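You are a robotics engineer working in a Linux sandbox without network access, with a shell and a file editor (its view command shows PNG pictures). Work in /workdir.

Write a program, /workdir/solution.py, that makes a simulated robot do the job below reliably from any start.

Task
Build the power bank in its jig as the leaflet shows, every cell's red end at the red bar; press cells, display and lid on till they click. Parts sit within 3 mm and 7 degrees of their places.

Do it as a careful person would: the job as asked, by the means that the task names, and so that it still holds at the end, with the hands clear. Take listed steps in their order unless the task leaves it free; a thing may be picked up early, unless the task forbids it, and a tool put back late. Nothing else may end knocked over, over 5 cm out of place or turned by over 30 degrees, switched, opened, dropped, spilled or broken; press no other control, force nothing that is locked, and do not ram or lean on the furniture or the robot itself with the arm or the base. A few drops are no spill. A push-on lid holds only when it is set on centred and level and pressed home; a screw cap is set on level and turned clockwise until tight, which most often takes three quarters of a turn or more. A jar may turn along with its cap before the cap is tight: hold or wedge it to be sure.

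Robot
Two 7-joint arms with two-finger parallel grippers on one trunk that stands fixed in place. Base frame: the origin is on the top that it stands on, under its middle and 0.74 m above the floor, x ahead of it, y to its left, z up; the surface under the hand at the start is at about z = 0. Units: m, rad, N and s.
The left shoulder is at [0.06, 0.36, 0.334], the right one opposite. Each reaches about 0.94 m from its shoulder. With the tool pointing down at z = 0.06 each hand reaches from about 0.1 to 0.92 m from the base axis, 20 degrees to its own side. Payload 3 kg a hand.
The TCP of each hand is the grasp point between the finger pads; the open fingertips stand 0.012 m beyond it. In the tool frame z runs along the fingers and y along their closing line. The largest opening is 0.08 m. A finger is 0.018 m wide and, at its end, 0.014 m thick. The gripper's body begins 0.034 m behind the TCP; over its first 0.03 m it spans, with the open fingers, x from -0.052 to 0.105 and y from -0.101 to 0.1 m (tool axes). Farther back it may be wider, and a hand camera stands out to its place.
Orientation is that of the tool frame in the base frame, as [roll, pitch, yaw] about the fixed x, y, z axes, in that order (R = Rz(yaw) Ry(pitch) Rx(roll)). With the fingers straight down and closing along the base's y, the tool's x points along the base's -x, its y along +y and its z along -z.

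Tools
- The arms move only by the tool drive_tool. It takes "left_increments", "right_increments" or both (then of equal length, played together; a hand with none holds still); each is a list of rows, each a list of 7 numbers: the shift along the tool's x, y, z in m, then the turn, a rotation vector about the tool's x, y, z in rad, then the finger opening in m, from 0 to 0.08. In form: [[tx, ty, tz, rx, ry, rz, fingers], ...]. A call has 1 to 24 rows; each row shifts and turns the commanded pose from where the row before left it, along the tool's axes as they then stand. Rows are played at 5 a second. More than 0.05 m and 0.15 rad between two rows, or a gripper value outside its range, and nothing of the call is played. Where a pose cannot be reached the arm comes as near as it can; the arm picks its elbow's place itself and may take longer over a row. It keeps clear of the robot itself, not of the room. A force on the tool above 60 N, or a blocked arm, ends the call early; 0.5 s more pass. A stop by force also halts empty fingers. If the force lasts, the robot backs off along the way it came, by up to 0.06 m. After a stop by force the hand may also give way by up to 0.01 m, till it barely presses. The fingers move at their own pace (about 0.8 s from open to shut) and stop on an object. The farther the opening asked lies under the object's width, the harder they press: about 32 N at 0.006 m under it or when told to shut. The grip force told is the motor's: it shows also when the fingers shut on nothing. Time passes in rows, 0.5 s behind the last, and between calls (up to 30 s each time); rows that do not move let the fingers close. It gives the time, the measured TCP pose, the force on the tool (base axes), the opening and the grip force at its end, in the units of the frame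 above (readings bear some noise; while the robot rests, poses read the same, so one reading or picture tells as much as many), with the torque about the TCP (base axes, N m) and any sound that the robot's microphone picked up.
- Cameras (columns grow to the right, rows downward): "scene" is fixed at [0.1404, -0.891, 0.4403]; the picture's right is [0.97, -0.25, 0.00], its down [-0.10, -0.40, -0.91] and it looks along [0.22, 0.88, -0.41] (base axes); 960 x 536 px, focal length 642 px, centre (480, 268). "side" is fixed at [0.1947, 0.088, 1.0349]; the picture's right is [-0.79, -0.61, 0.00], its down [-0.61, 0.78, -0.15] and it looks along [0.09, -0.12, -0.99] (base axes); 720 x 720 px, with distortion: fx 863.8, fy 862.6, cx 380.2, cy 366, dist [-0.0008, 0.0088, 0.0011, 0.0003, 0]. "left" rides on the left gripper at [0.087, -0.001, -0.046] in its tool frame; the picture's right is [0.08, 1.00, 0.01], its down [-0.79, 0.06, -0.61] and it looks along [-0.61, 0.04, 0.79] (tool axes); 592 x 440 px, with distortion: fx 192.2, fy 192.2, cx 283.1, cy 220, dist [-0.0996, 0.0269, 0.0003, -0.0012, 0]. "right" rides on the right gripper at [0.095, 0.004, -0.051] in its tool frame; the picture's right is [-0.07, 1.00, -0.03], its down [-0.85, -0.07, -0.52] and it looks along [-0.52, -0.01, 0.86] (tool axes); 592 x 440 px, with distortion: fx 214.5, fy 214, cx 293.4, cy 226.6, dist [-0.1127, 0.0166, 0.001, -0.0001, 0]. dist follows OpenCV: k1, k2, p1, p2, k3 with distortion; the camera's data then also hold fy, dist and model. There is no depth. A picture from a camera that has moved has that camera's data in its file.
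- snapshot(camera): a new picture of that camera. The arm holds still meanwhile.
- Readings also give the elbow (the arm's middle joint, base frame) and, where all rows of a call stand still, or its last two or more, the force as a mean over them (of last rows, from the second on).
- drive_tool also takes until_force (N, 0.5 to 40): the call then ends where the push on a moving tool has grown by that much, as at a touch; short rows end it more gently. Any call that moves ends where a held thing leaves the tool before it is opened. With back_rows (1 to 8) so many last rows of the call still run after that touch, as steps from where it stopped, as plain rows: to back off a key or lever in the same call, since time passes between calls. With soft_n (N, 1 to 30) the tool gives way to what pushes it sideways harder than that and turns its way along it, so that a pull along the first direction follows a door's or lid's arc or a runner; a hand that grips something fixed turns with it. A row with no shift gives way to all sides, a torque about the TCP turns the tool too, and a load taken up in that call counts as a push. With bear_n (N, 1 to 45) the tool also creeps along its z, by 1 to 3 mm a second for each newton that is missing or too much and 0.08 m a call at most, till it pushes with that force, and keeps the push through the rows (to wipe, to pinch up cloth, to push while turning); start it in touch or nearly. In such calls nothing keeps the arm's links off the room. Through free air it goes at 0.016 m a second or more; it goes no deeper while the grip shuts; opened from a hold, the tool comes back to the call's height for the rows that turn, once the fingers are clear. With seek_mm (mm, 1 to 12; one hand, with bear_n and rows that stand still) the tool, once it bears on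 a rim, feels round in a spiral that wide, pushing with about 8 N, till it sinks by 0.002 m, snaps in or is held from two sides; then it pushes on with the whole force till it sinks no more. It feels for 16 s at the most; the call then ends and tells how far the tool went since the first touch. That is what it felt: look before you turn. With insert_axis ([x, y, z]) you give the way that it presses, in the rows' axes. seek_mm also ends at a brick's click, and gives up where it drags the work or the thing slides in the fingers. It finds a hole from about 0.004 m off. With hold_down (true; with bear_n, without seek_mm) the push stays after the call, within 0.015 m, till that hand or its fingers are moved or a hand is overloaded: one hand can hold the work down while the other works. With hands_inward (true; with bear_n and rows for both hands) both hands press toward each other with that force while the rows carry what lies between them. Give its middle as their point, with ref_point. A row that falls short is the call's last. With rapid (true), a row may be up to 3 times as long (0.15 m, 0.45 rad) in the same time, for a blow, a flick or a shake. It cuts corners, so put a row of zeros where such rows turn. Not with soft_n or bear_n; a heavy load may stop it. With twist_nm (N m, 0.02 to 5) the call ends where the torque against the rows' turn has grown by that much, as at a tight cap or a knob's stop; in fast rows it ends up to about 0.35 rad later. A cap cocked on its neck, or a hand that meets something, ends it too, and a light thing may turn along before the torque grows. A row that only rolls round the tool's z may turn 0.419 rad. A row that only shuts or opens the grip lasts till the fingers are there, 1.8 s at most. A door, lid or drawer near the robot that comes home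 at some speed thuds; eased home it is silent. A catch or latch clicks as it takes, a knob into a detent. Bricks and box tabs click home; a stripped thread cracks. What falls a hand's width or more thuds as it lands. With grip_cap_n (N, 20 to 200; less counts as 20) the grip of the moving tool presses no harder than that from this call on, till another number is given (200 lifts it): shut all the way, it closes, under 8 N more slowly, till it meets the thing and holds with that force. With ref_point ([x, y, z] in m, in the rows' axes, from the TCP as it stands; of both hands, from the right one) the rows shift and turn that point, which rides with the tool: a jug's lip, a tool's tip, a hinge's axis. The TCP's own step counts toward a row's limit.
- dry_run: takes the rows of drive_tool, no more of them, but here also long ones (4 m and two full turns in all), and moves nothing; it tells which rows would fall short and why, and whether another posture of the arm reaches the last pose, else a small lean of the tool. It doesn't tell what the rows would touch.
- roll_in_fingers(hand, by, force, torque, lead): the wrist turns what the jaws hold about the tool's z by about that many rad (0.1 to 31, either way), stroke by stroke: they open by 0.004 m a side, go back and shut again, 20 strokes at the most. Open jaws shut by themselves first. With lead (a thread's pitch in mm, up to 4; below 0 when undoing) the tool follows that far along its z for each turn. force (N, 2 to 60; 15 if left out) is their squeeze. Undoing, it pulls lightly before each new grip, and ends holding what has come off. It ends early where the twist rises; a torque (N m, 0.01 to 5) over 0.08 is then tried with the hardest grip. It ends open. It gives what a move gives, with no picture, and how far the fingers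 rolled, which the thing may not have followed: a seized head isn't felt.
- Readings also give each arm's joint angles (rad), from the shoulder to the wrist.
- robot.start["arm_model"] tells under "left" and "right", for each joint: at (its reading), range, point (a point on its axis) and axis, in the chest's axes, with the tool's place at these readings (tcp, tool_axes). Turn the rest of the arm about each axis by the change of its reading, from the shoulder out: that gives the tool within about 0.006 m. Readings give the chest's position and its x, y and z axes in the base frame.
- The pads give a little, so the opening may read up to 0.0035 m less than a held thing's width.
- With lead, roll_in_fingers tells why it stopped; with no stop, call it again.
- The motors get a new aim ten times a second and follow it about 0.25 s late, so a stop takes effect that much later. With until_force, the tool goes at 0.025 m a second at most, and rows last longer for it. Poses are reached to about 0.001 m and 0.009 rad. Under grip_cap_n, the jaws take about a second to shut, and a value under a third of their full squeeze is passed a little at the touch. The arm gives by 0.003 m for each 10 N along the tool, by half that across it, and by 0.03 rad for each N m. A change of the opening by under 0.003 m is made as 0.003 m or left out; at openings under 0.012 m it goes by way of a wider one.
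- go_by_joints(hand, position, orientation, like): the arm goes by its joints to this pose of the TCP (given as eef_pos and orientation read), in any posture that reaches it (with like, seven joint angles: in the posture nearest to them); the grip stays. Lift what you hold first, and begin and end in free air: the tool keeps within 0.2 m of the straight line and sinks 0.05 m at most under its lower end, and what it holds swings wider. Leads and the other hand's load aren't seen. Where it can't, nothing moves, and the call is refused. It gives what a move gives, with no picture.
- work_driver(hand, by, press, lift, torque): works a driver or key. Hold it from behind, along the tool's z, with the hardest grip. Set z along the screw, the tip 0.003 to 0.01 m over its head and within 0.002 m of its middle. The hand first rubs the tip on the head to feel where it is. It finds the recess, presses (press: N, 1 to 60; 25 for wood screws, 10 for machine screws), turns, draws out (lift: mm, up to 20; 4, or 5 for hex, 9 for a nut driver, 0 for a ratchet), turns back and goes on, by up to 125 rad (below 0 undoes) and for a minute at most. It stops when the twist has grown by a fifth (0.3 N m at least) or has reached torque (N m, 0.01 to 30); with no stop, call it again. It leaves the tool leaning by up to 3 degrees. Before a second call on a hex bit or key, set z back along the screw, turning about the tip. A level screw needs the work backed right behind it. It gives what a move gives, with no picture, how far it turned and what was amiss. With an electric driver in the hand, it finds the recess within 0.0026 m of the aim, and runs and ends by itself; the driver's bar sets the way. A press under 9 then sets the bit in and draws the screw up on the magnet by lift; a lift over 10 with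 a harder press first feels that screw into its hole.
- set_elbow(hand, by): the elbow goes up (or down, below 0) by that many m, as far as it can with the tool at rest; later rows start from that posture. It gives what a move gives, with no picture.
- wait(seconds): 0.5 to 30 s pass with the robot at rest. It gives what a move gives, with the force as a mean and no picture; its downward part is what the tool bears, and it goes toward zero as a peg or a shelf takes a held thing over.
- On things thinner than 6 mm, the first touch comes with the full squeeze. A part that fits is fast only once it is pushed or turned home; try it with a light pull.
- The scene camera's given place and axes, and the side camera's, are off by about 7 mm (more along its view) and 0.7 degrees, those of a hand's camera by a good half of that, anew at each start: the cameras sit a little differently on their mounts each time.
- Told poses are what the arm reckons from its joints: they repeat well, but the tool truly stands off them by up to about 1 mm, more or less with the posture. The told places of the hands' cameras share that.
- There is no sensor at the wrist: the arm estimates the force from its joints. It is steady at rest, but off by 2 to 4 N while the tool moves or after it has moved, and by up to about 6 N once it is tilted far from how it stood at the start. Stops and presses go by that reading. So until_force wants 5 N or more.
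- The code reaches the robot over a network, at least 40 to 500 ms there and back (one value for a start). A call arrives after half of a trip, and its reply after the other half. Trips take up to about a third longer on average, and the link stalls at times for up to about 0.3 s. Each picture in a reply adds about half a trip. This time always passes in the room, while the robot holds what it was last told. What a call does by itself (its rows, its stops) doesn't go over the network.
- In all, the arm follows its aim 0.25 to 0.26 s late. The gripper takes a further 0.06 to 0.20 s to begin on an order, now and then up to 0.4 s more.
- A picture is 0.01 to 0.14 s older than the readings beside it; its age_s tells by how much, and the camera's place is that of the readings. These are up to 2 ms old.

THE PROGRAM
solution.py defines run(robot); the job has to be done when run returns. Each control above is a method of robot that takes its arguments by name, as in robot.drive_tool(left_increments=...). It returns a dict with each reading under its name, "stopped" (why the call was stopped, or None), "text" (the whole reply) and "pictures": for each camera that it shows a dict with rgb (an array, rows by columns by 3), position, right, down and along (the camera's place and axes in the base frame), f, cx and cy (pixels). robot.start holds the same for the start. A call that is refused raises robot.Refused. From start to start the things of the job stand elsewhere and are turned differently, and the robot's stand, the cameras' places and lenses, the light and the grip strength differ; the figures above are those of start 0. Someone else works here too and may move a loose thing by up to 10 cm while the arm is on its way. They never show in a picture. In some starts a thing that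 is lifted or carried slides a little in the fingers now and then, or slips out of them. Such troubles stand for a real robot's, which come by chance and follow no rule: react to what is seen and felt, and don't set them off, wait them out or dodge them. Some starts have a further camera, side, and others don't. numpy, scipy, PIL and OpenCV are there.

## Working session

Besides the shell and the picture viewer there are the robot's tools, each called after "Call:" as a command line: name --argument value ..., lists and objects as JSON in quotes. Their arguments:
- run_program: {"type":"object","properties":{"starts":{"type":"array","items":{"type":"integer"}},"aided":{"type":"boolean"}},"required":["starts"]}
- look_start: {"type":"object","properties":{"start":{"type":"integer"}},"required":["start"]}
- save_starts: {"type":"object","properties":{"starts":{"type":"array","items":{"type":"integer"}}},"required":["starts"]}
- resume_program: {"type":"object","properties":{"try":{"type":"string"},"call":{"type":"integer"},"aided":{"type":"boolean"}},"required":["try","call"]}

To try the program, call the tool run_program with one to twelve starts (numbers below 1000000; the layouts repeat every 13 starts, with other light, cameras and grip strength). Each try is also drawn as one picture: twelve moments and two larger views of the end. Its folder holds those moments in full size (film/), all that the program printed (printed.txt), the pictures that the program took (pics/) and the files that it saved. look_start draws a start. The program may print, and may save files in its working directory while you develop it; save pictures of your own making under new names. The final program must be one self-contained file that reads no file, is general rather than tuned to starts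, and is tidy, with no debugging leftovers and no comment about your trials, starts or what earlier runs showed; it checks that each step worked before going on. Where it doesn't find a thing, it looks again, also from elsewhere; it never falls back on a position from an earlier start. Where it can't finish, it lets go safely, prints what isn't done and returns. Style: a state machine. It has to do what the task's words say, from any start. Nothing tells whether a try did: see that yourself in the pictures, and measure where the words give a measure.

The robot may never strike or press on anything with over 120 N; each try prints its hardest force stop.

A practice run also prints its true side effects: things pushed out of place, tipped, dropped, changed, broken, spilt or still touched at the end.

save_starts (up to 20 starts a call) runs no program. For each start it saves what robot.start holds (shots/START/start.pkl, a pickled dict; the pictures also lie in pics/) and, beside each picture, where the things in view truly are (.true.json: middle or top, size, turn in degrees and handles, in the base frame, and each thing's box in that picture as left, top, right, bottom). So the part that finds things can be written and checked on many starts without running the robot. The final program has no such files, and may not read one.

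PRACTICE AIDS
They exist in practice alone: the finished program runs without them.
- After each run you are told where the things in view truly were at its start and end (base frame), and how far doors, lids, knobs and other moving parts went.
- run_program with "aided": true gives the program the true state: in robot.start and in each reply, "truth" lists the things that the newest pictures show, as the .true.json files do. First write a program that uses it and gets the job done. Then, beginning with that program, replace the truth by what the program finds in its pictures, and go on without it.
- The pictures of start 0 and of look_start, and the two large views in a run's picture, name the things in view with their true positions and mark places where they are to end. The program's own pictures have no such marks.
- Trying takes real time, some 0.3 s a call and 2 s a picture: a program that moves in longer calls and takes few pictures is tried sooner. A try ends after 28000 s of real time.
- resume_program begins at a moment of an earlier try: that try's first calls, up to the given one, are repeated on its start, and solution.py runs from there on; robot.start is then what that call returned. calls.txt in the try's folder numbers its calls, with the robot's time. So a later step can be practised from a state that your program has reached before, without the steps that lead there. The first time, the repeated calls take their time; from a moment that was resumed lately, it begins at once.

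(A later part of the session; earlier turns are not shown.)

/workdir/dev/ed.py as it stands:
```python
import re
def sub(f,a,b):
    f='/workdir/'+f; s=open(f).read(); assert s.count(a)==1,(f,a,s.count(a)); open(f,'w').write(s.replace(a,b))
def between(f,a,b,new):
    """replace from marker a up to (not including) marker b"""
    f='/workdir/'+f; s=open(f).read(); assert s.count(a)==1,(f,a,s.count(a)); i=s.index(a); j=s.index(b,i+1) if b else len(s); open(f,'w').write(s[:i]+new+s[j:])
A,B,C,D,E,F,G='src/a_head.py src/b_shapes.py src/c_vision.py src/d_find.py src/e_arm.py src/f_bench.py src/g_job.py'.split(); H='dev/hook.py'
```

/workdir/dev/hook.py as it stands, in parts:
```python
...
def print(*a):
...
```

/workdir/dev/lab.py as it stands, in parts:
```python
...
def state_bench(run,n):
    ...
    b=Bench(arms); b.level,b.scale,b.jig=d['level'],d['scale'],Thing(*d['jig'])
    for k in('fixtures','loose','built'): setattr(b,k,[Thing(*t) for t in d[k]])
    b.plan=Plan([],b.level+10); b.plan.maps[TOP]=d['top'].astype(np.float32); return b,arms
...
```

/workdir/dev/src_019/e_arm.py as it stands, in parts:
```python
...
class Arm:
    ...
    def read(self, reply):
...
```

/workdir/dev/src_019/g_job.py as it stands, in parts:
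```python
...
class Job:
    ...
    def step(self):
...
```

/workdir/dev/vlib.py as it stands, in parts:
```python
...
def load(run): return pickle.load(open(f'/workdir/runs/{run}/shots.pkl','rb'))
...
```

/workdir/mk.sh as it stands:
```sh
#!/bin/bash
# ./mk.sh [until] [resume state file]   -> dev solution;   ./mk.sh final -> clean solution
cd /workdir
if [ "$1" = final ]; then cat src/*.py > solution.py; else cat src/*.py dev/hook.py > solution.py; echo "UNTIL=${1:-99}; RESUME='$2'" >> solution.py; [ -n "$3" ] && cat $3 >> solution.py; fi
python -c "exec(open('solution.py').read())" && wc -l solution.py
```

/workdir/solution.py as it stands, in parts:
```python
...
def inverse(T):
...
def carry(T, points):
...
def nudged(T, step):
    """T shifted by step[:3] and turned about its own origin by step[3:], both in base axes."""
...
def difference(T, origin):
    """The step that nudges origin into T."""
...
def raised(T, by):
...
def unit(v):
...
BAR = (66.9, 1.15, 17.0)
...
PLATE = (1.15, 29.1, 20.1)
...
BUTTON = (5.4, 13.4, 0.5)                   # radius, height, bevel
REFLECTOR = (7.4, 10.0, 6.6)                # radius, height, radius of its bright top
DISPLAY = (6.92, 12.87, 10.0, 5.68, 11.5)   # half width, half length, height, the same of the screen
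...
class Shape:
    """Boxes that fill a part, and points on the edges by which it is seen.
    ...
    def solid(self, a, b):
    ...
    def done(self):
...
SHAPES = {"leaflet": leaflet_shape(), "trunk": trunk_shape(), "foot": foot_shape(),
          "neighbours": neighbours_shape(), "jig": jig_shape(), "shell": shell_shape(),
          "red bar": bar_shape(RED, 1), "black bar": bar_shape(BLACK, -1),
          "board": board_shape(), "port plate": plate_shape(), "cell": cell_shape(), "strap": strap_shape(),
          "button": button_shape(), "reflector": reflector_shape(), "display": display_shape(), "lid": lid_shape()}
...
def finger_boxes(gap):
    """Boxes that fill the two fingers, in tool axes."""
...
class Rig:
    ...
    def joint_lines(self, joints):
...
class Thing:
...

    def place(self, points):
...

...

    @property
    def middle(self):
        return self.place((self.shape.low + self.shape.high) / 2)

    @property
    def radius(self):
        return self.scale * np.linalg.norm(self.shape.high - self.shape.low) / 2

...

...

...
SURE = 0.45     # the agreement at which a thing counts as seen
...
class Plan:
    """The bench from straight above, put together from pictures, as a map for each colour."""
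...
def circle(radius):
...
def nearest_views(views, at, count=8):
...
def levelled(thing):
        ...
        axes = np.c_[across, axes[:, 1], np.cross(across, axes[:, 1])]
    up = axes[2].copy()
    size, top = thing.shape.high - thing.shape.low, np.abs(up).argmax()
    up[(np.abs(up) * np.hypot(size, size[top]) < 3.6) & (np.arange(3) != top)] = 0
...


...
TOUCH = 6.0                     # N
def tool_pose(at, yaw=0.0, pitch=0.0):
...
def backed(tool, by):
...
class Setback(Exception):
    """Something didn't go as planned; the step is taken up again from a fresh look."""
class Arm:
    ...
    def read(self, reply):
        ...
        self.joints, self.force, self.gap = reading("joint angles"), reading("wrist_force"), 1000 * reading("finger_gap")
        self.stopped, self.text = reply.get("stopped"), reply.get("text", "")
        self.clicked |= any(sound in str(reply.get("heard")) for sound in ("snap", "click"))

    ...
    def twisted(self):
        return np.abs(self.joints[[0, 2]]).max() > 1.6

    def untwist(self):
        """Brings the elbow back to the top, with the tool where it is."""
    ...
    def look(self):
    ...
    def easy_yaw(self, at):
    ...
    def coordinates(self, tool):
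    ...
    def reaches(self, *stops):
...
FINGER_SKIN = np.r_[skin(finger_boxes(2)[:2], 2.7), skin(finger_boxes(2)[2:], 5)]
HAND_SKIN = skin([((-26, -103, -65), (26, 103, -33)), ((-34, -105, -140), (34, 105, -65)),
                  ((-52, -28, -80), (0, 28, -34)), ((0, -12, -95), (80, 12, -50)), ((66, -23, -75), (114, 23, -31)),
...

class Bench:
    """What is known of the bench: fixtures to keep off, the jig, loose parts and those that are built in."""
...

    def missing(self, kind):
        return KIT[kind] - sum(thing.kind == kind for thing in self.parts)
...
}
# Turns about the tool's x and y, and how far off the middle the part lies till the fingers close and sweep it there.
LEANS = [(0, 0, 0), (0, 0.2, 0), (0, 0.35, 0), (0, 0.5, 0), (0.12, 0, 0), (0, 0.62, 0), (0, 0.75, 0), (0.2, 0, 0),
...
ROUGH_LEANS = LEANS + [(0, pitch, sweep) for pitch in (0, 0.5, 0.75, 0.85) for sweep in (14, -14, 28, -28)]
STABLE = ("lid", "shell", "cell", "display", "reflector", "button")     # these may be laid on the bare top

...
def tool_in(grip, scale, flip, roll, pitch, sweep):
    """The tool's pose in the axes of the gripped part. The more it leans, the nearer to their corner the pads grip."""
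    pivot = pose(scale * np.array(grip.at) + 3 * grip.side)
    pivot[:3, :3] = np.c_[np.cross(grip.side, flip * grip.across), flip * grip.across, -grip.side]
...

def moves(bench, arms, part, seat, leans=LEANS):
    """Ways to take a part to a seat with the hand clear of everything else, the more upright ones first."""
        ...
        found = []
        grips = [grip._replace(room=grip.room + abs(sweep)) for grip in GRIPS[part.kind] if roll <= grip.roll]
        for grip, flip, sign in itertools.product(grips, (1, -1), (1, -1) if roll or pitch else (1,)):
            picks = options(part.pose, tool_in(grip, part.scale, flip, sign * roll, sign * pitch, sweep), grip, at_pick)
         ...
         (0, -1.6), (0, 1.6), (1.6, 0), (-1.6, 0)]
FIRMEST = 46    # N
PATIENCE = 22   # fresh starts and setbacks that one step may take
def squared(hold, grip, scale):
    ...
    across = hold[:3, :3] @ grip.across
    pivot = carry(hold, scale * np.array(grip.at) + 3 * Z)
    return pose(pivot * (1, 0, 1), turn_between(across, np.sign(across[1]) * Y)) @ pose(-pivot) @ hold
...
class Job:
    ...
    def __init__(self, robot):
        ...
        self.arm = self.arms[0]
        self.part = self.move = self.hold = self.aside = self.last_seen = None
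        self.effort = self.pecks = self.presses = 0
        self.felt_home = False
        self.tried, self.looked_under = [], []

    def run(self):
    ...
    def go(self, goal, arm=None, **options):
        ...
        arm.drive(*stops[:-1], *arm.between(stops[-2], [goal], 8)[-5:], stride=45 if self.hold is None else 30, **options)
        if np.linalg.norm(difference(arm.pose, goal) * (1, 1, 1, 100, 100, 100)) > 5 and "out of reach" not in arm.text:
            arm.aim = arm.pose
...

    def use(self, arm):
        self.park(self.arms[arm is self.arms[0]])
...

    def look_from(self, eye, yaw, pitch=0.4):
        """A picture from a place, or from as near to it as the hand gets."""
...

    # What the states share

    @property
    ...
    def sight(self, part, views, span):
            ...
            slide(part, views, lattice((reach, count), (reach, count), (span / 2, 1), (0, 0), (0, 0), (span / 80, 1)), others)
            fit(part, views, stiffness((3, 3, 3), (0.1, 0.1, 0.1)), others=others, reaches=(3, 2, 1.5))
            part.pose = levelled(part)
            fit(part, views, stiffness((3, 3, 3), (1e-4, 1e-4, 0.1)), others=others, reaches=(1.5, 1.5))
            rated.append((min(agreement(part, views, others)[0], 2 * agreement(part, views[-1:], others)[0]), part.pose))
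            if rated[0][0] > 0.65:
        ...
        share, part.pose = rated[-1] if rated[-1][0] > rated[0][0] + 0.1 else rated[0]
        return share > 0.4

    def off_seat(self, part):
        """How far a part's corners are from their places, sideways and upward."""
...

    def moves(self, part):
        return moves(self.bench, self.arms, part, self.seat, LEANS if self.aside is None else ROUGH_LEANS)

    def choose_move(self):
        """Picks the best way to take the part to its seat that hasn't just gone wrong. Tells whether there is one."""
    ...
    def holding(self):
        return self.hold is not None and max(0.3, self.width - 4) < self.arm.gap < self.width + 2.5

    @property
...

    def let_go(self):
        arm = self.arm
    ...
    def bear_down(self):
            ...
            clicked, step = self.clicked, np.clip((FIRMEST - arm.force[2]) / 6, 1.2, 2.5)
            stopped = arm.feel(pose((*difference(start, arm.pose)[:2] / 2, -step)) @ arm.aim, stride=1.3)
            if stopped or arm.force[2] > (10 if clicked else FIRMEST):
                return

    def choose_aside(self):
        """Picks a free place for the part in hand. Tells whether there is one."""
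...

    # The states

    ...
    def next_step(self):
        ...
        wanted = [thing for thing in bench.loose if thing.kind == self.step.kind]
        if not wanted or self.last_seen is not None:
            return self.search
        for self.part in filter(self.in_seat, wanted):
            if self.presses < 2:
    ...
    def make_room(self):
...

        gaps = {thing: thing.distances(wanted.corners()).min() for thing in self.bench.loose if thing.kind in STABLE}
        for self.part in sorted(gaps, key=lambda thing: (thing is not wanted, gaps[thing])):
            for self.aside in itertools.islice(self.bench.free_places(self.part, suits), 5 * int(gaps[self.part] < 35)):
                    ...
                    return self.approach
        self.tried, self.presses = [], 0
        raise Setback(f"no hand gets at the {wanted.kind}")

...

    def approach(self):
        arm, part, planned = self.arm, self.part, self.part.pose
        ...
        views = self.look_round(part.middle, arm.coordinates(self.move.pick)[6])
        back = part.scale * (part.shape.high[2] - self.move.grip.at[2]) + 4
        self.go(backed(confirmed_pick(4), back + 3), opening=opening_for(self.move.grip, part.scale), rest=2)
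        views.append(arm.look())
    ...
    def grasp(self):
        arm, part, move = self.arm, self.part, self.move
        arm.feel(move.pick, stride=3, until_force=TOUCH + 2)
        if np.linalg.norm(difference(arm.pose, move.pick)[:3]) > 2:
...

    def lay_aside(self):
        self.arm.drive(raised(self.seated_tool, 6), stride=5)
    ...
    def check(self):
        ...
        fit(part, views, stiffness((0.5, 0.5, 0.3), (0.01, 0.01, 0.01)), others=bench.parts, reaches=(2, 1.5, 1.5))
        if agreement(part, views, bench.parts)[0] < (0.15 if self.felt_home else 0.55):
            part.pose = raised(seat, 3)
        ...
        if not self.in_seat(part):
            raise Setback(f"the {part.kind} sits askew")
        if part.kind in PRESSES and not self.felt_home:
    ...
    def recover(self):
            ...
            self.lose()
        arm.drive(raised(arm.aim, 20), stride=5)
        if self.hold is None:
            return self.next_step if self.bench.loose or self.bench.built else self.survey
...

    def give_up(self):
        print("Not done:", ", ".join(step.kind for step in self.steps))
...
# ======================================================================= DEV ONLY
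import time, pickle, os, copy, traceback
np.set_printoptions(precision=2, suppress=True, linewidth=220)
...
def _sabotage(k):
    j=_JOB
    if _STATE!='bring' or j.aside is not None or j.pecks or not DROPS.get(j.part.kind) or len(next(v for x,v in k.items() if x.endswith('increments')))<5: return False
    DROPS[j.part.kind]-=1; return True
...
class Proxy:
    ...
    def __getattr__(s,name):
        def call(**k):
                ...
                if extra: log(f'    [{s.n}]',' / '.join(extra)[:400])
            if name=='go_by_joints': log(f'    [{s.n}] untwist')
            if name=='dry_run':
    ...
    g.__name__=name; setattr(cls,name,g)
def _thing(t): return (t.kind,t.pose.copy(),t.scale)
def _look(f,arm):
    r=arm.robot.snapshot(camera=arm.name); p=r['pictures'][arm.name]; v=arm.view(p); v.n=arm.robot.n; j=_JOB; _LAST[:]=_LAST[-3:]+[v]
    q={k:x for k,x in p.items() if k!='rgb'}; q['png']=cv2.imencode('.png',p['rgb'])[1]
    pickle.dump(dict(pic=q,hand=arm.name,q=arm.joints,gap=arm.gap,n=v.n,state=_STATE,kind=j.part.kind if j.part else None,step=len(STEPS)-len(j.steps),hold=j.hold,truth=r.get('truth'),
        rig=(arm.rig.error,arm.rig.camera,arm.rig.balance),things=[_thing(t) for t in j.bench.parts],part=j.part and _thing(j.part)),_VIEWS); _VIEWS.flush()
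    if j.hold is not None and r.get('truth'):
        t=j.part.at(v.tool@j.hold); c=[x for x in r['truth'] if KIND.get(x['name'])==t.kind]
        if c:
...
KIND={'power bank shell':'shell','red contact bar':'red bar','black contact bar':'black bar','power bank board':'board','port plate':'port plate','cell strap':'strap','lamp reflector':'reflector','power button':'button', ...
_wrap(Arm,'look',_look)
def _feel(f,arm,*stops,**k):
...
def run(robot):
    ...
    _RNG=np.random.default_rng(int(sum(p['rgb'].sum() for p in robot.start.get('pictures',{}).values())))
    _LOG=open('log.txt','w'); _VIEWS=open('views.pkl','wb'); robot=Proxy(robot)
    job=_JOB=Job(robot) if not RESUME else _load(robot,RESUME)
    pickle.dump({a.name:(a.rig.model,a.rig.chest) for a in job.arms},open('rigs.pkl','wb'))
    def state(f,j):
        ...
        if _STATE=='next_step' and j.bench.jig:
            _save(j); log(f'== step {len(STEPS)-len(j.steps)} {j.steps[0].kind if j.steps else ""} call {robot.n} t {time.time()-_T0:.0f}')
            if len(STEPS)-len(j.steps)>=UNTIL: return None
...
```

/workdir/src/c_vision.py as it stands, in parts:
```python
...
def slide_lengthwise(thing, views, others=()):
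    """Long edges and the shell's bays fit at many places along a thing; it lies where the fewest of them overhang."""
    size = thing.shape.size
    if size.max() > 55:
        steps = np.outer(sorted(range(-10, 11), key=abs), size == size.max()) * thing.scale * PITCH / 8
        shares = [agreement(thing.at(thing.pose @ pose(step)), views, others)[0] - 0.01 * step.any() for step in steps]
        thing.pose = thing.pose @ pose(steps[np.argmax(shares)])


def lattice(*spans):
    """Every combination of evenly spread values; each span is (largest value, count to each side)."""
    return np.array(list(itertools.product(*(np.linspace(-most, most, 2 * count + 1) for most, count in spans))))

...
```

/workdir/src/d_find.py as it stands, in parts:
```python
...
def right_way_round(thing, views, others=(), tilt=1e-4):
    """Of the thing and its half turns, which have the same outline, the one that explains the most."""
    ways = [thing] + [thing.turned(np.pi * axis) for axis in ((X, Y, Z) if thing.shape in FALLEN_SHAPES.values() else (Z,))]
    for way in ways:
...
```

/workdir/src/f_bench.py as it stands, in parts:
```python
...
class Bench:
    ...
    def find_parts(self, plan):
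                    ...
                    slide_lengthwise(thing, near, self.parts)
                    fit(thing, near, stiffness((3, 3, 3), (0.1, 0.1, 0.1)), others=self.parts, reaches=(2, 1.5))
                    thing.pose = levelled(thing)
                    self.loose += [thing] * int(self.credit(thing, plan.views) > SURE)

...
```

View /workdir/v/a.png

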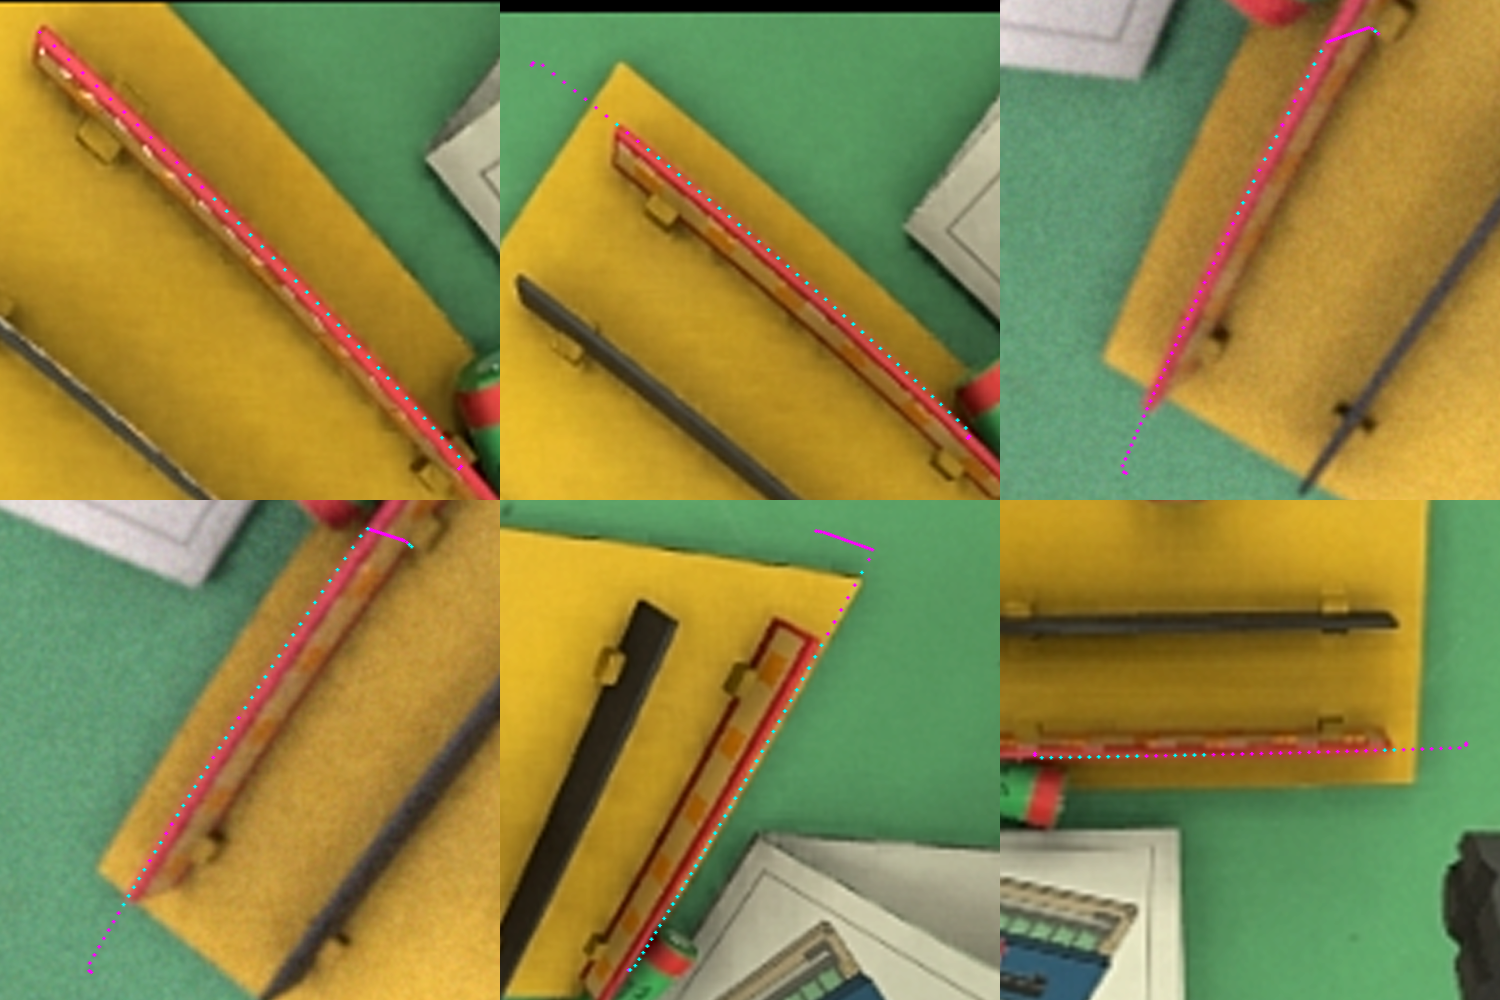

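```bash
cd /workdir && cp -r src dev/src_020pre && cat > /tmp/e.py <<'E'
exec(open('/workdir/dev/ed.py').read())
between(C,'    size = thing.shape.size\n    if size.max() > 55:','def lattice','''    size = thing.shape.size
    steps = np.outer(sorted(range(-10, 11), key=abs), size == size.max()) * thing.scale * PITCH / 8
    for _ in range(3 if size.max() > 55 else 0):
        best = np.argmax([agreement(thing.at(thing.pose @ pose(step)), views, others)[0] - 0.01 * step.any() for step in steps])
        thing.pose = thing.pose @ pose(steps[best])
        if best < len(steps) - 6:
            break


''')
sub(F,'''                    fit(thing, near, stiffness((3, 3, 3), (0.1, 0.1, 0.1)), others=self.parts, reaches=(2, 1.5))
                    thing.pose = levelled(thing)
''','''                    thing.pose = levelled(best_fit([thing], near, self.parts)[0])
''')
E
python /tmp/e.py; cd dev; python t18.py '018_start2[68]' | cut -c1-200; python t18.py '01[89]_start[34][03]'| cut -c1-200
```

```text
18_26 ['off red bar [-0. -1.  3.]'] {}
18_28 ['off red bar [-2.  1.  3.]'] {}
18_30 [] {}
18_33 ['off red bar [-0. -1.  4.]'] {'red bar': 0.51}
19_40 ['off red bar [-0.  0.  3.]'] {'red bar': 0.5}
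19_43 [] {}
```

```bash
cd /workdir/dev && cat t30.py; cat > t41.py <<'E'
import pickle,glob,collections,numpy as np
KIND={'power bank shell':'shell','red contact bar':'red bar','black contact bar':'black bar','power bank board':'board','port plate':'port plate','cell strap':'strap','lamp reflector':'reflector','power button':'button','round cell':'cell','charge display':'display','power bank lid':'lid'}
out=collections.defaultdict(list)
for d in sorted(glob.glob('/workdir/runs/01[389]_*')):
    S=[]
    try: f=open(d+'/views.pkl','rb')
    except Exception: continue
    while True:
        try: s=pickle.load(f); s.pop('pic'); S.append(s)
        except Exception: break
    last={}
    for s in S:
        if s['state']=='search':
            for x in s['truth'] or []:
                k=KIND.get(x['name'])
                if k==s['kind'] and k!='cell':
                    c=np.array(x['centre'])*1000
                    if k not in last or np.linalg.norm(c-last[k])>3: out[k].append(f"{d[-11:-8]}/{d[-2:]}:{x['tilt']:.0f}@{c[2]:.0f}"); last[k]=c
for k,v in out.items(): print(k,*v)
E
python t41.py
```

```text
# offline test of find_stray on every near search of a run: python t30.py 'glob' kinds-regex
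exec(open('lab.py').read())
import re
cv2.setNumThreads(1)
_credit=Bench.credit; LOG=[]
def credit(b,t,v):
    c=_credit(b,t,v); LOG.append((c,t,agreement(t,nearest_views(v,t.middle),b.parts)[0])); return c
Bench.credit=credit
def cases(pat):
  for d in sorted(glob.glob('/workdir/runs/'+pat)):
    r=d.split('/')[-1]; V,_=runviews(r); ns=list(V.S); st=sorted(int(f.split('state')[-1][:-4]) for f in glob.glob(d+'/state*')); seen=[]
    for i,n in enumerate(ns[:-3]):
        if V.S[n]['state']=='search' and V.S[ns[i-1]]['state']!='search' and V.S[n]['part']:
            last=Thing(*V.S[n]['part'][:3])
            if not re.search(sys.argv[2],last.kind) or (len(sys.argv)>3 and n!=int(sys.argv[3])): continue
            b,arms=state_bench(r,max(s for s in st if s<n))
            if not b.missing(last.kind): continue
            T=[x for m in ns[i:i+4] for x in V.S[m]['truth'] or [] if KIND.get(x['name'])==last.kind and all(t.kind!=last.kind or np.linalg.norm(t.middle-1000*np.array(x['centre']))>8 for t in b.parts)]
            if T and any(np.allclose(T[-1]['centre'],c,atol=.003) for c in seen): continue
            if T: seen.append(T[-1]['centre'])
            yield r,n,b,arms,last,[V[m] for m in ns[i:i+4]],T[-1] if T else None
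if __name__=='__main__':
  for r,n,b,arms,last,vs,x in cases(sys.argv[1]):
    LOG.clear(); t0=time.time(); k=list(b.loose); b.forget_moved(vs); gone=[u.kind for u in k if u not in b.loose]; t=b.find_stray(last,vs,190)
    c=1000*np.array(x['centre']) if x else np.full(3,9e3)
    tilt=t and np.degrees(np.arccos(t.pose[2,2].clip(-1,1))); ok=t and np.linalg.norm(t.middle-c)<3.5 and (last.kind=='cell' or abs(tilt-x['tilt'])<14)
    near=max([(round(a,2),round(s,2)) for a,u,s in LOG if np.linalg.norm(u.middle-c)<5],default=0); far=max([a for a,u,s in LOG if np.linalg.norm(u.middle-c)>12],default=0)
    print('ok ' if ok else 'BAD' if t else '---',r[-2:],n,last.kind,c.astype(int),x and x['tilt'],'->',t and (t.middle-c).round(1),t and round(tilt),'near',*np.atleast_1d(near),f'far {far:.2f} {time.time()-t0:.0f}s',*gone,flush=True)
    if t: pickle.dump((t.kind,t.pose,t.scale),open(f'/workdir/runs/{r}/stray{n}.pkl','wb'))
    if len(sys.argv)>3:
        L=sorted(LOG,key=lambda e:-e[2])[:3]
        for a,u,s in sorted(LOG,key=lambda e:-e[2])[:8]: print('   ',round(a,2),round(s,2),show(u.pose))
        sheet([overlay(u,v,b.parts,n=300,pad=12) for a,u,s in L for v in vs]+[crop(v,c,1.5*last.radius+8,300) for v in vs],4)
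port plate 018/27:21@19 018/37:0@14 019/39:25@18 019/40:85@3 019/45:79@0 019/46:90@-3 019/47:0@11 019/51:0@12
lid 018/27:3@12 018/31:2@8 018/34:2@14 018/37:0@8 018/37:0@8 019/43:2@8 019/44:23@99 019/44:0@10 019/44:0@6 019/50:4@33
strap 018/27:0@0 019/40:17@17 019/41:2@27 019/43:13@23 019/46:3@19 019/47:0@29 019/48:1@9 019/50:12@23 019/51:23@21
red bar 018/30:90@-9 018/38:90@-1 019/44:62@1
board 018/31:0@13 019/39:27@13 019/43:0@7 019/44:7@0 019/44:0@5 019/51:0@14
button 018/34:0@3 019/39:0@7 019/39:0@11 019/39:83@27 019/40:90@0 019/40:90@0 019/41:0@3 019/41:180@3 019/43:90@-4 019/46:90@-3 019/47:90@2 019/48:0@4 019/48:0@4 019/50:0@1 019/50:90@-1
display 019/39:171@7 019/40:37@23 019/41:0@2 019/41:0@2 019/43:0@-5 019/43:0@-5 019/46:0@-3 019/46:180@-3 019/50:0@3 019/50:0@7
reflector 019/39:0@9 019/39:89@11 019/41:0@2 019/43:0@0 019/46:3@25 019/47:0@5 019/47:90@8 019/50:0@-1 019/51:0@3 019/51:0@7
black bar 019/43:21@3 019/44:1@19 019/46:87@9 019/48:90@20 019/49:19@5 019/50:91@17
```

```bash
cd /workdir && cat > /tmp/e.py <<'E'
exec(open('/workdir/dev/ed.py').read())
# vision
sub(C,'''        best = np.argmax([agreement(thing.at(thing.pose @ pose(step)), views, others)[0] - 0.01 * step.any() for step in steps])
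''','''        shares, counts = np.transpose([agreement(thing.at(thing.pose @ pose(step)), views, others) for step in steps])
        best = np.argmax((shares - 0.2 - 0.025 * steps.any(1)) * counts)
''')
sub(C,'''    @property
    def radius(self):''','''    @property
    def fallen(self):
        return self.shape in FALLEN_SHAPES.values()

    @property
    def radius(self):''')
sub(D,'((X, Y, Z) if thing.shape in FALLEN_SHAPES.values() else (Z,))','((X, Y, Z) if thing.fallen else (Z,))')
sub(D,'''    up = axes[2].copy()
''','''    elif thing.kind in ("button", "reflector") and abs(axes[2, 2]) < 0.85:
        across = unit(np.cross(axes[:, 2], Z))
        axes = np.c_[np.cross(across, axes[:, 2]), across, axes[:, 2]]
    up = axes[2].copy()
''')
# arm
sub(E,'''        self.stopped, self.text = reply.get("stopped"), reply.get("text", "")
''','''        self.text = reply.get("text", "")
        self.stopped = reply.get("stopped") or ("out of reach" if "out of reach" in self.text else None)
''')
sub(E,'''        return np.abs(self.joints[[0, 2]]).max() > 1.6
''','''        elbow_axis = self.rig.joint_lines(self.joints)[0][3]
        return np.abs(self.joints[[0, 2]]).max() > 1.6 or abs(elbow_axis[2]) > 0.45

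    @property
    def open_air(self):
        return tool_pose((400, 280 * self.side, 330))

    def lift_elbow(self):
        self.read(self.robot.set_elbow(hand=self.name, by=0.2))
        self.aim = self.told
''')
# bench
between(F,'HAND_SKIN = skin(','class Bench:','''HAND_BOXES = np.array([((-26, -103, -65), (26, 103, -33)), ((-34, -105, -140), (34, 105, -65)),
                       ((-52, -28, -80), (0, 28, -34)), ((0, -12, -95), (80, 12, -50)), ((66, -23, -75), (114, 23, -31)),
                       ((-48, -48, -170), (48, 48, -105)), ((-65, -65, -300), (65, 65, -170))])
HAND_SKIN = skin(HAND_BOXES, 14)


def hand_points(gap):
    return np.r_[FINGER_SKIN + np.outer(np.sign(FINGER_SKIN[:, 1]), Y) * (gap / 2 - 1), HAND_SKIN]


def hand_at(tool, gap):
    """A hand as a thing for the other one to keep off."""
    s = Shape(0)
    for low, high in np.r_[finger_boxes(gap), HAND_BOXES + np.array([[-8], [8]])]:
        s.solid(low, high)
    return Thing("hand", tool, 1, s.done())


''')
sub(F,'''    def missing(self, kind):''','''    def rested(self, thing):
        """The thing's pose, levelled and no lower than the bench top."""
        at = levelled(thing)
        foot = carry(at, thing.scale * skin(thing.shape.solids, 1e3))[:, 2].min()
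        return raised(at, max(0, self.level - foot))

    def missing(self, kind):''')
sub(F,'''STABLE = ("lid", "shell", "cell", "display", "reflector", "button")     # these may be laid on the bare top''',
'''SQUARE_LEANS = [lean for lean in LEANS if lean[0] == 0]
STABLE = [kind for kind in KIT if kind not in ("red bar", "black bar", "port plate")]   # these stand on the bare top''')
sub(F,'''# Turns about the tool's x and y, and how far''','''# Grips on parts that have fallen over. They leave the top free for the other hand.
RESCUE_BAR = [Grip((x, 0.35 * way, BAR[2] / 2), Z, BAR[2], 3, abs(abs(x) - 45) / 10, 0, way * Y)
              for way in (1, -1) for x in (45, -45, 58, -58, 30, -30)]
RESCUE_GRIPS = {
    "red bar": RESCUE_BAR,
    "black bar": RESCUE_BAR,
    "port plate": [Grip((0.35 * way, 0, 4), Y, 2 * PLATE[1], 3, roll=0, side=way * X) for way in (1, -1)],
    "button": [Grip((-2.5, 0, -2.5), Y, 2 * BUTTON[0], 3, side=X), Grip((0, 0, 5), Y, 2 * BUTTON[0], 3, side=-Z)],
    "reflector": [Grip((-3, 0, -4.5), Y, 2 * REFLECTOR[0], 3, side=X), Grip((0, 0, 4), Y, 2 * REFLECTOR[0], 3, side=-Z)],
    "display": [Grip((way * (DISPLAY[0] - 6), 0, -4.5), Y, 2 * DISPLAY[1], 3, side=way * X) for way in (1, -1)]
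               + [Grip((0, way * (DISPLAY[1] - 7), -4.5), X, 2 * DISPLAY[0], 3, side=way * Y) for way in (1, -1)]
               + [Grip((0, 0, 4), Y, 2 * DISPLAY[1], 3, side=-Z), Grip((0, 0, 4), X, 2 * DISPLAY[0], 3, side=-Z)],
}
# Turns about the tool's x and y, and how far''')
sub(F,'def moves(bench, arms, part, seat, leans=LEANS):','def moves(bench, arms, part, seat, leans=LEANS, grips=None):')
sub(F,'''        grips = [grip._replace(room=grip.room + abs(sweep)) for grip in GRIPS[part.kind] if roll <= grip.roll]
        for grip, flip, sign in itertools.product(grips,''','''        usable = [grip._replace(room=grip.room + abs(sweep)) for grip in grips or GRIPS[part.kind] if roll <= grip.roll]
        for grip, flip, sign in itertools.product(usable,''')
open('/workdir/'+F,'a').write('''

def meeting_pose(bench, giver, grip):
    """Where a fallen part is held out: with the gripped side toward its own arm and the top toward the other."""
    outward, up = unit(grip.side - Z), X if grip.side[2] else unit(grip.side + Z)
    at = pose((380, 0, bench.level + (200 if grip.side[2] else 130)))
    at[:3, :3] = np.c_[giver.side * Y, Z, giver.side * X] @ np.array([outward, up, np.cross(outward, up)])
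    return at


def rescues(bench, arms, part):
    """Ways to pick up a fallen part and to hold it out to the other hand, the best first."""
    found = []
    for arm, grip in itertools.product(arms, RESCUE_GRIPS[part.kind]):
        if part.pose[2, :3] @ grip.side > 0.3:
            found += itertools.islice(moves(bench, [arm], part, meeting_pose(bench, arm, grip), ROUGH_LEANS, [grip]), 3)
    return iter(sorted(found, key=lambda move: move.cost))
''')
# job
sub(G,'np.array(grip.at) + 3 * Z)','np.array(grip.at) + 3 * grip.side)')
sub(G,'''self.aside = self.last_seen = None
        self.effort = self.pecks = self.presses = 0
        self.felt_home = False
        self.tried, self.looked_under = [], []
''','''self.aside = self.lost = None
        self.effort = self.pecks = self.presses = self.mishaps = 0
        self.felt_home = self.looked_under = False
        self.tried = []
''')
sub(G,''' > 5 and "out of reach" not in arm.text:''',''' > 5:''')
between(G,'    def use(self, arm):','    def look_from','''    def unwind(self, arm):
        """Gets an arm out of a cramped posture: the hand into the open, then the joints back to plain."""
        for _ in range(8):
            if stops := self.way(arm, arm.open_air):
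                arm.drive(*stops)
                return arm.untwist()
            arm.lift_elbow()
            arm.feel(pose(25 * unit(difference(arm.open_air, arm.aim)[:3] * (1, 1, 0)) + 8 * Z) @ arm.aim, until_force=2 * TOUCH)
        raise Setback(f"the {arm.name} arm is cramped")

    def use(self, arm):
        self.park(self.arms[arm is self.arms[0]])
        self.arm = arm
        if arm.twisted:
            self.unwind(arm)

''')
sub(G,'''    # What the states share
''','''    def look_over(self, place, radius, height, pitch):
        """Pictures of a place from four sides, by the nearer hand."""
        self.use(max(self.arms, key=lambda arm: arm.side * place[1] + 100 * (arm is self.arm)))
        return [self.look_from(place + (*aside, height), self.arm.easy_yaw(place), pitch) for aside in circle(radius)[::3]]

    # What the states share
''')
sub(G,'''            fit(part, views, stiffness((3, 3, 3), (0.1, 0.1, 0.1)), others=others, reaches=(3, 2, 1.5))
            part.pose = levelled(part)
            fit(part, views, stiffness((3, 3, 3), (1e-4, 1e-4, 0.1)), others=others, reaches=(1.5, 1.5))
''','''            if span > 1:
                fit(part, views, stiffness((3, 3, 3), (0.1, 0.1, 0.1)), others=others, reaches=(3, 2))
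                slide_lengthwise(part, views, others)
            fit(part, views, stiffness((3, 3, 3), (0.1, 0.1, 0.1)), others=others, reaches=(3, 2, 1.5))
            part.pose = levelled(part)
            fit(part, views, stiffness((3, 3, 3), (1e-4, 1e-4, 0.1)), others=others, reaches=(1.5, 1.5))
''')
sub(G,'''        return share > 0.4

''','''        part.pose = self.bench.rested(part)
        return share > 0.4

    def trace(self, lost, views, within):
        """Adds a lost part to the loose ones, if the pictures show it and a close look bears that out."""
        bench = self.bench
        for _ in range(3):
            found = bench.missing(lost.kind) and bench.find_stray(lost, views, within)
            if not found:
                return
            if sure := bench.find_stray(found, self.look_over(found.middle, 55, 105, 0.1), 25):
                return bench.loose.append(sure)
            bench.doubted += [found, found]

''')
sub(G,'''    def moves(self, part):
''','''    def moves(self, part):
        if part.fallen:
            return rescues(self.bench, self.arms, part)
''')
sub(G,'''        return self.hold is not None and max(0.3, self.width - 4) < self.arm.gap < self.width + 2.5
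''','''        return self.hold is not None and self.arm.grips(self.width)
''')
sub(E,'''    @property
    def twisted(self):''','''    def grips(self, width):
        return max(0.3, width - 4) < self.gap < width + 2.5

    @property
    def twisted(self):''')
sub(G,'''            stopped = arm.feel(pose((*difference(start, arm.pose)[:2] / 2, -step)) @ arm.aim, stride=1.3)
            if stopped or arm.force[2] > (10 if clicked else FIRMEST):
''','''            stopped = arm.feel(pose((*difference(start, arm.pose)[:2] / 2, -step)) @ arm.aim, stride=1.3)
            skids = np.linalg.norm(difference(start, arm.pose)[:2]) > 3
            if stopped or skids or arm.force[2] > (10 if clicked else FIRMEST):
''')
between(G,'    def choose_aside(self):','    # The states','''    def take_over(self, move, hand):
        """Closes the fingers on the part that another hand holds out. Returns the part's pose in their axes."""
        arm, part = move.arm, Thing(self.part.kind, self.part.pose, self.part.scale)
        planned, views = part.pose, []
        self.go(backed(move.pick, STAND_OFF), arm, opening=opening_for(move.grip, part.scale), rest=2)
        for back in (45, 12, 8):
            views.append(arm.look())
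            fit(part, views, stiffness((1.2, 1.2, 1.2), (0.015, 0.015, 0.015)), planned, [hand], (3, 2, 1.5))
            pick = nudged(move.pick, difference(part.pose @ inverse(planned) @ move.pick, move.pick) * (1, 1, 1, 0, 0, 0))
            arm.drive(backed(pick, back), stride=12, rest=2)
        arm.feel(pick, stride=2, until_force=TOUCH + 2)
        arm.drive(opening=0, rest=2)
        if not arm.grips(part.scale * move.grip.width):
            raise Setback(f"the other hand didn't close on the {part.kind}")
        return squared(nearest_same(part.kind, inverse(arm.look().tool) @ part.pose, move.hold), move.grip, part.scale)

    def choose_aside(self):
        """Picks a free place for the part in hand; a fallen one goes back where it lay. Tells whether there is one."""
        if self.part.fallen:
            self.move = self.move._replace(place=self.move.pick)
        places = [self.move.pick @ self.hold] if self.part.fallen else self.bench.free_places(self.part)
        for self.aside in itertools.islice(places, 8):
            if self.way(self.arm, raised(self.seated_tool, 20)):
                return True
        self.aside = None
        return False

    def lose(self, why="isn't where it was"):
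        """Strikes off the part in hand, so that it is looked for afresh."""
        self.bench.loose = [thing for thing in self.bench.loose if thing is not self.part]
        self.lost = self.part
        return Setback(f"the {self.part.kind} {why}")

''')
sub(G,'''        if not wanted or self.last_seen is not None:
            return self.search
''','''        if self.lost or not wanted:
            return self.search if self.lost else self.search_widely
''')
sub(G,'''for thing in self.bench.loose if thing.kind in STABLE}''','''for thing in self.bench.loose
                if thing.kind in STABLE and not thing.fallen}''')
between(G,'''        self.tried, self.presses = [], 0
        raise Setback(f"no hand''','    def approach','''        self.part, self.aside, self.tried, self.presses = wanted, None, [], 0
        raise self.lose("lies where no hand gets at it")

    def search(self):
        """Looks for a lost part round the place where it was last seen."""
        bench, lost, self.lost = self.bench, self.lost, None
        views = self.look_over(np.r_[lost.middle[:2], bench.level], 75, 200, 0.4)
        bench.forget_moved(views)
        self.trace(lost, views, 190)
        bench.find_parts(Plan(views, bench.level + 10))
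        return self.search_widely if bench.missing(self.step.kind) else self.next_step

    def search_widely(self):
        """Looks for a missing part all over the bench. One that hasn't been seen at all may lie under the lid."""
        bench, kind = self.bench, self.step.kind
        bench.plan = Plan([view for arm in self.arms for view in self.overview(arm)], bench.level + 10)
        bench.loose = [thing for thing in bench.loose if agreement(thing, bench.plan.views, bench.parts)[0] > 0.25]
        bench.find_parts(bench.plan)
        lid = next((thing for thing in bench.loose if thing.kind == "lid" and not self.looked_under), None)
        seen = self.part is not None and self.part.kind == kind
        if seen or not lid:
            self.trace(self.part if seen else Thing(kind, raised(self.seat, 50), bench.scale), bench.plan.views, np.inf)
        if any(thing.kind == kind for thing in bench.loose):
            return self.next_step
        if lid:
            self.part, self.lost, self.looked_under = lid, Thing(kind, lid.pose, bench.scale), True
            return self.make_room
        bench.doubted = []
        raise Setback(f"no {kind} is in sight")

''')
sub(G,'''        back = part.scale * (part.shape.high[2] - self.move.grip.at[2]) + 4
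''','''        back = self.bite + 4
''')
sub(G,'''    def let_go(self):''','''    @property
    def bite(self):
        """How far the part reaches in between the fingers."""
        grip, shape = self.move.grip, self.part.shape
        return self.part.scale * max((corner - grip.at) @ grip.side for corner in (shape.low, shape.high))

    def let_go(self):''')
between(G,'        arm.feel(move.pick, stride=3,','    def lay_aside','''        arm.feel(backed(move.pick, min(0, self.bite - 2)), stride=min(3, self.bite + 0.5), until_force=TOUCH + 2)
        if np.linalg.norm(difference(arm.pose, move.pick)[:3]) > 2:
            raise self.lose("has something beside it that the fingers met")
        arm.drive(opening=0, rest=2)
        tool = arm.look().tool
        self.hold = squared(nearest_same(part.kind, inverse(tool) @ part.pose, move.hold), move.grip, part.scale)
        if not self.holding():
            raise Setback(f"the fingers didn't close on the {part.kind}")
        self.pecks = self.presses = self.mishaps = 0
        arm.drive(raised(arm.aim, 16), stride=4)
        return self.bring

    def bring(self):
        if self.part.fallen and self.aside is None:
            return self.hand_over
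        self.go(raised(self.seated_tool, self.step.entry + 15 if self.aside is None else 20), rest=1)
        self.measure_hold()
        return self.insert if self.aside is None else self.lay_aside

    def hand_over(self):
        """A part that had fallen over is held out to the other hand, which takes it by its top."""
        giver, part, bench = self.arm, self.part, self.bench
        taker = leaver = self.arms[giver is self.arms[0]]
        self.go(self.move.place, rest=2)
        self.measure_hold()
        bench.fixtures.append(hand_at(giver.pose, giver.gap))
        try:
            for move in moves(bench, [taker], part, self.seat, SQUARE_LEANS):
                if (stops := self.way(taker, backed(move.pick, STAND_OFF))) and taker.reaches(*stops, move.pick):
                    self.hold = self.take_over(move, bench.fixtures[-1])
                    self.arm, self.move, part.shape, leaver = taker, move, SHAPES[part.kind], giver
                    return self.bring
            raise Setback(f"the other hand doesn't get at the {part.kind}")
        finally:
            bench.fixtures.pop()
            leaver.feel(opening=leaver.gap + 3 * LET_GO, rest=2)
            leaver.feel(backed(leaver.aim, 10), backed(leaver.aim, STAND_OFF), stride=15)
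            self.park(leaver)

''')
sub(G,'''            raise Setback(f"the {part.kind} sits askew")''','''            raise self.lose("sits askew")''')
sub(G,'''        if agreement(part, views, bench.parts)[0] < (0.15 if self.felt_home else 0.55):''',
'''        sunk = part.kind in ("cell", "port plate")
        if agreement(part, views, bench.parts)[0] < (0.55 if not self.felt_home else 0.15 if sunk else SURE):''')
between(G,'        arm.drive(raised(arm.aim, 20), stride=5)\n        if self.hold is None:','    def give_up','''        arm.feel(raised(arm.aim, 20), stride=5)
        if not self.way(arm, arm.open_air):
            self.unwind(arm)
        self.use(arm)
        if self.hold is None:
            return self.next_step if self.bench.loose or self.bench.built else self.survey
        if self.aside is None and self.pecks:
            self.refit_assembly(self.look_round(self.bench.jig.middle, self.yaw))
        self.mishaps += 1
        if self.mishaps % 3 == 0 and (self.part.kind in STABLE or self.part.fallen):
            self.choose_aside()
        return self.bring

''')
sub(G,'''FIRMEST = 46 ''','''STAND_OFF = 100     # from where a hand comes straight at a part that the other one holds
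FIRMEST = 46 ''')
# hook
sub(H,'def _thing(t): return (t.kind,t.pose.copy(),t.scale)','''def _thing(t): return (t.kind,t.pose.copy(),t.scale)
def _unthing(kind,at,scale): return Thing(kind,at,scale,None if at[2,2]>.85 else FALLEN_SHAPES.get(kind))
def _stray(f,b,last,views,within):
    t0=time.process_time(); t=f(b,last,views,within); tr=_JOB.robot.truth or []
    c=[(np.round(1000*np.array(x['centre'])),x['tilt']) for x in tr if KIND.get(x['name'])==last.kind and all(u.kind!=last.kind or np.linalg.norm(u.middle-1000*np.array(x['centre']))>8 for u in b.parts)]
    log(f'    stray {last.kind} [{views[0].n}] within {within}:',t and t.middle,t and f'tilt {np.degrees(np.arccos(t.pose[2,2].clip(-1,1))):.0f} share {agreement(t,nearest_views(views,t.middle),b.parts)[0]:.2f}','TRUE',*[f'{a} {b}' for a,b in c],f'{time.process_time()-t0:.0f}s'); return t
def _take(f,j,move,hand):
    log('    take',move.arm.name,f'grip {move.grip.width:.0f} at {move.grip.at[0]:.0f} cost {move.cost:.1f}',move.arm.coordinates(move.pick)); h=f(j,move,hand); log('    taken',dshow(h,move.hold),f'gap {move.arm.gap:.1f}',move.arm.force); return h''')
sub(H,"_wrap(Arm,'look',_look)","_wrap(Arm,'look',_look); _wrap(Bench,'find_stray',_stray); _wrap(Job,'take_over',_take)")
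sub(H,"for k in('fixtures','loose','built'): setattr(b,k,[Thing(*t) for t in d[k]])","for k in('fixtures','loose','built'): setattr(b,k,[_unthing(*t) for t in d[k]])")
sub(H,"import time, pickle, os, copy, traceback","import time, pickle, os, copy, traceback, faulthandler, resource")
sub(H,"robot=Proxy(robot)\n","robot=Proxy(robot); faulthandler.enable(_LOG)\n")
sub(H,"""call {robot.n} t {time.time()-_T0:.0f}')""","""call {robot.n} t {time.time()-_T0:.0f} cpu {time.process_time():.0f} mb {resource.getrusage(0).ru_maxrss//1024}')""")
sub(H,"if name=='go_by_joints': log(f'    [{s.n}] untwist')","if name in('go_by_joints','set_elbow'): log(f'    [{s.n}] {name}')")
sub(H,"or j.pecks or not DROPS","or j.pecks or j.hold is None or not DROPS")
E
python /tmp/e.py && ./mk.sh && sed -i "s/setattr(b,k,\[Thing(\*t) for t in d\[k\]\])/setattr(b,k,[Thing(*t,None if t[1][2,2]>.85 else FALLEN_SHAPES.get(t[0])) for t in d[k]])/" dev/lab.py; python -m pyflakes solution.py 2>/dev/null | head
```

```text
2375 solution.py
```

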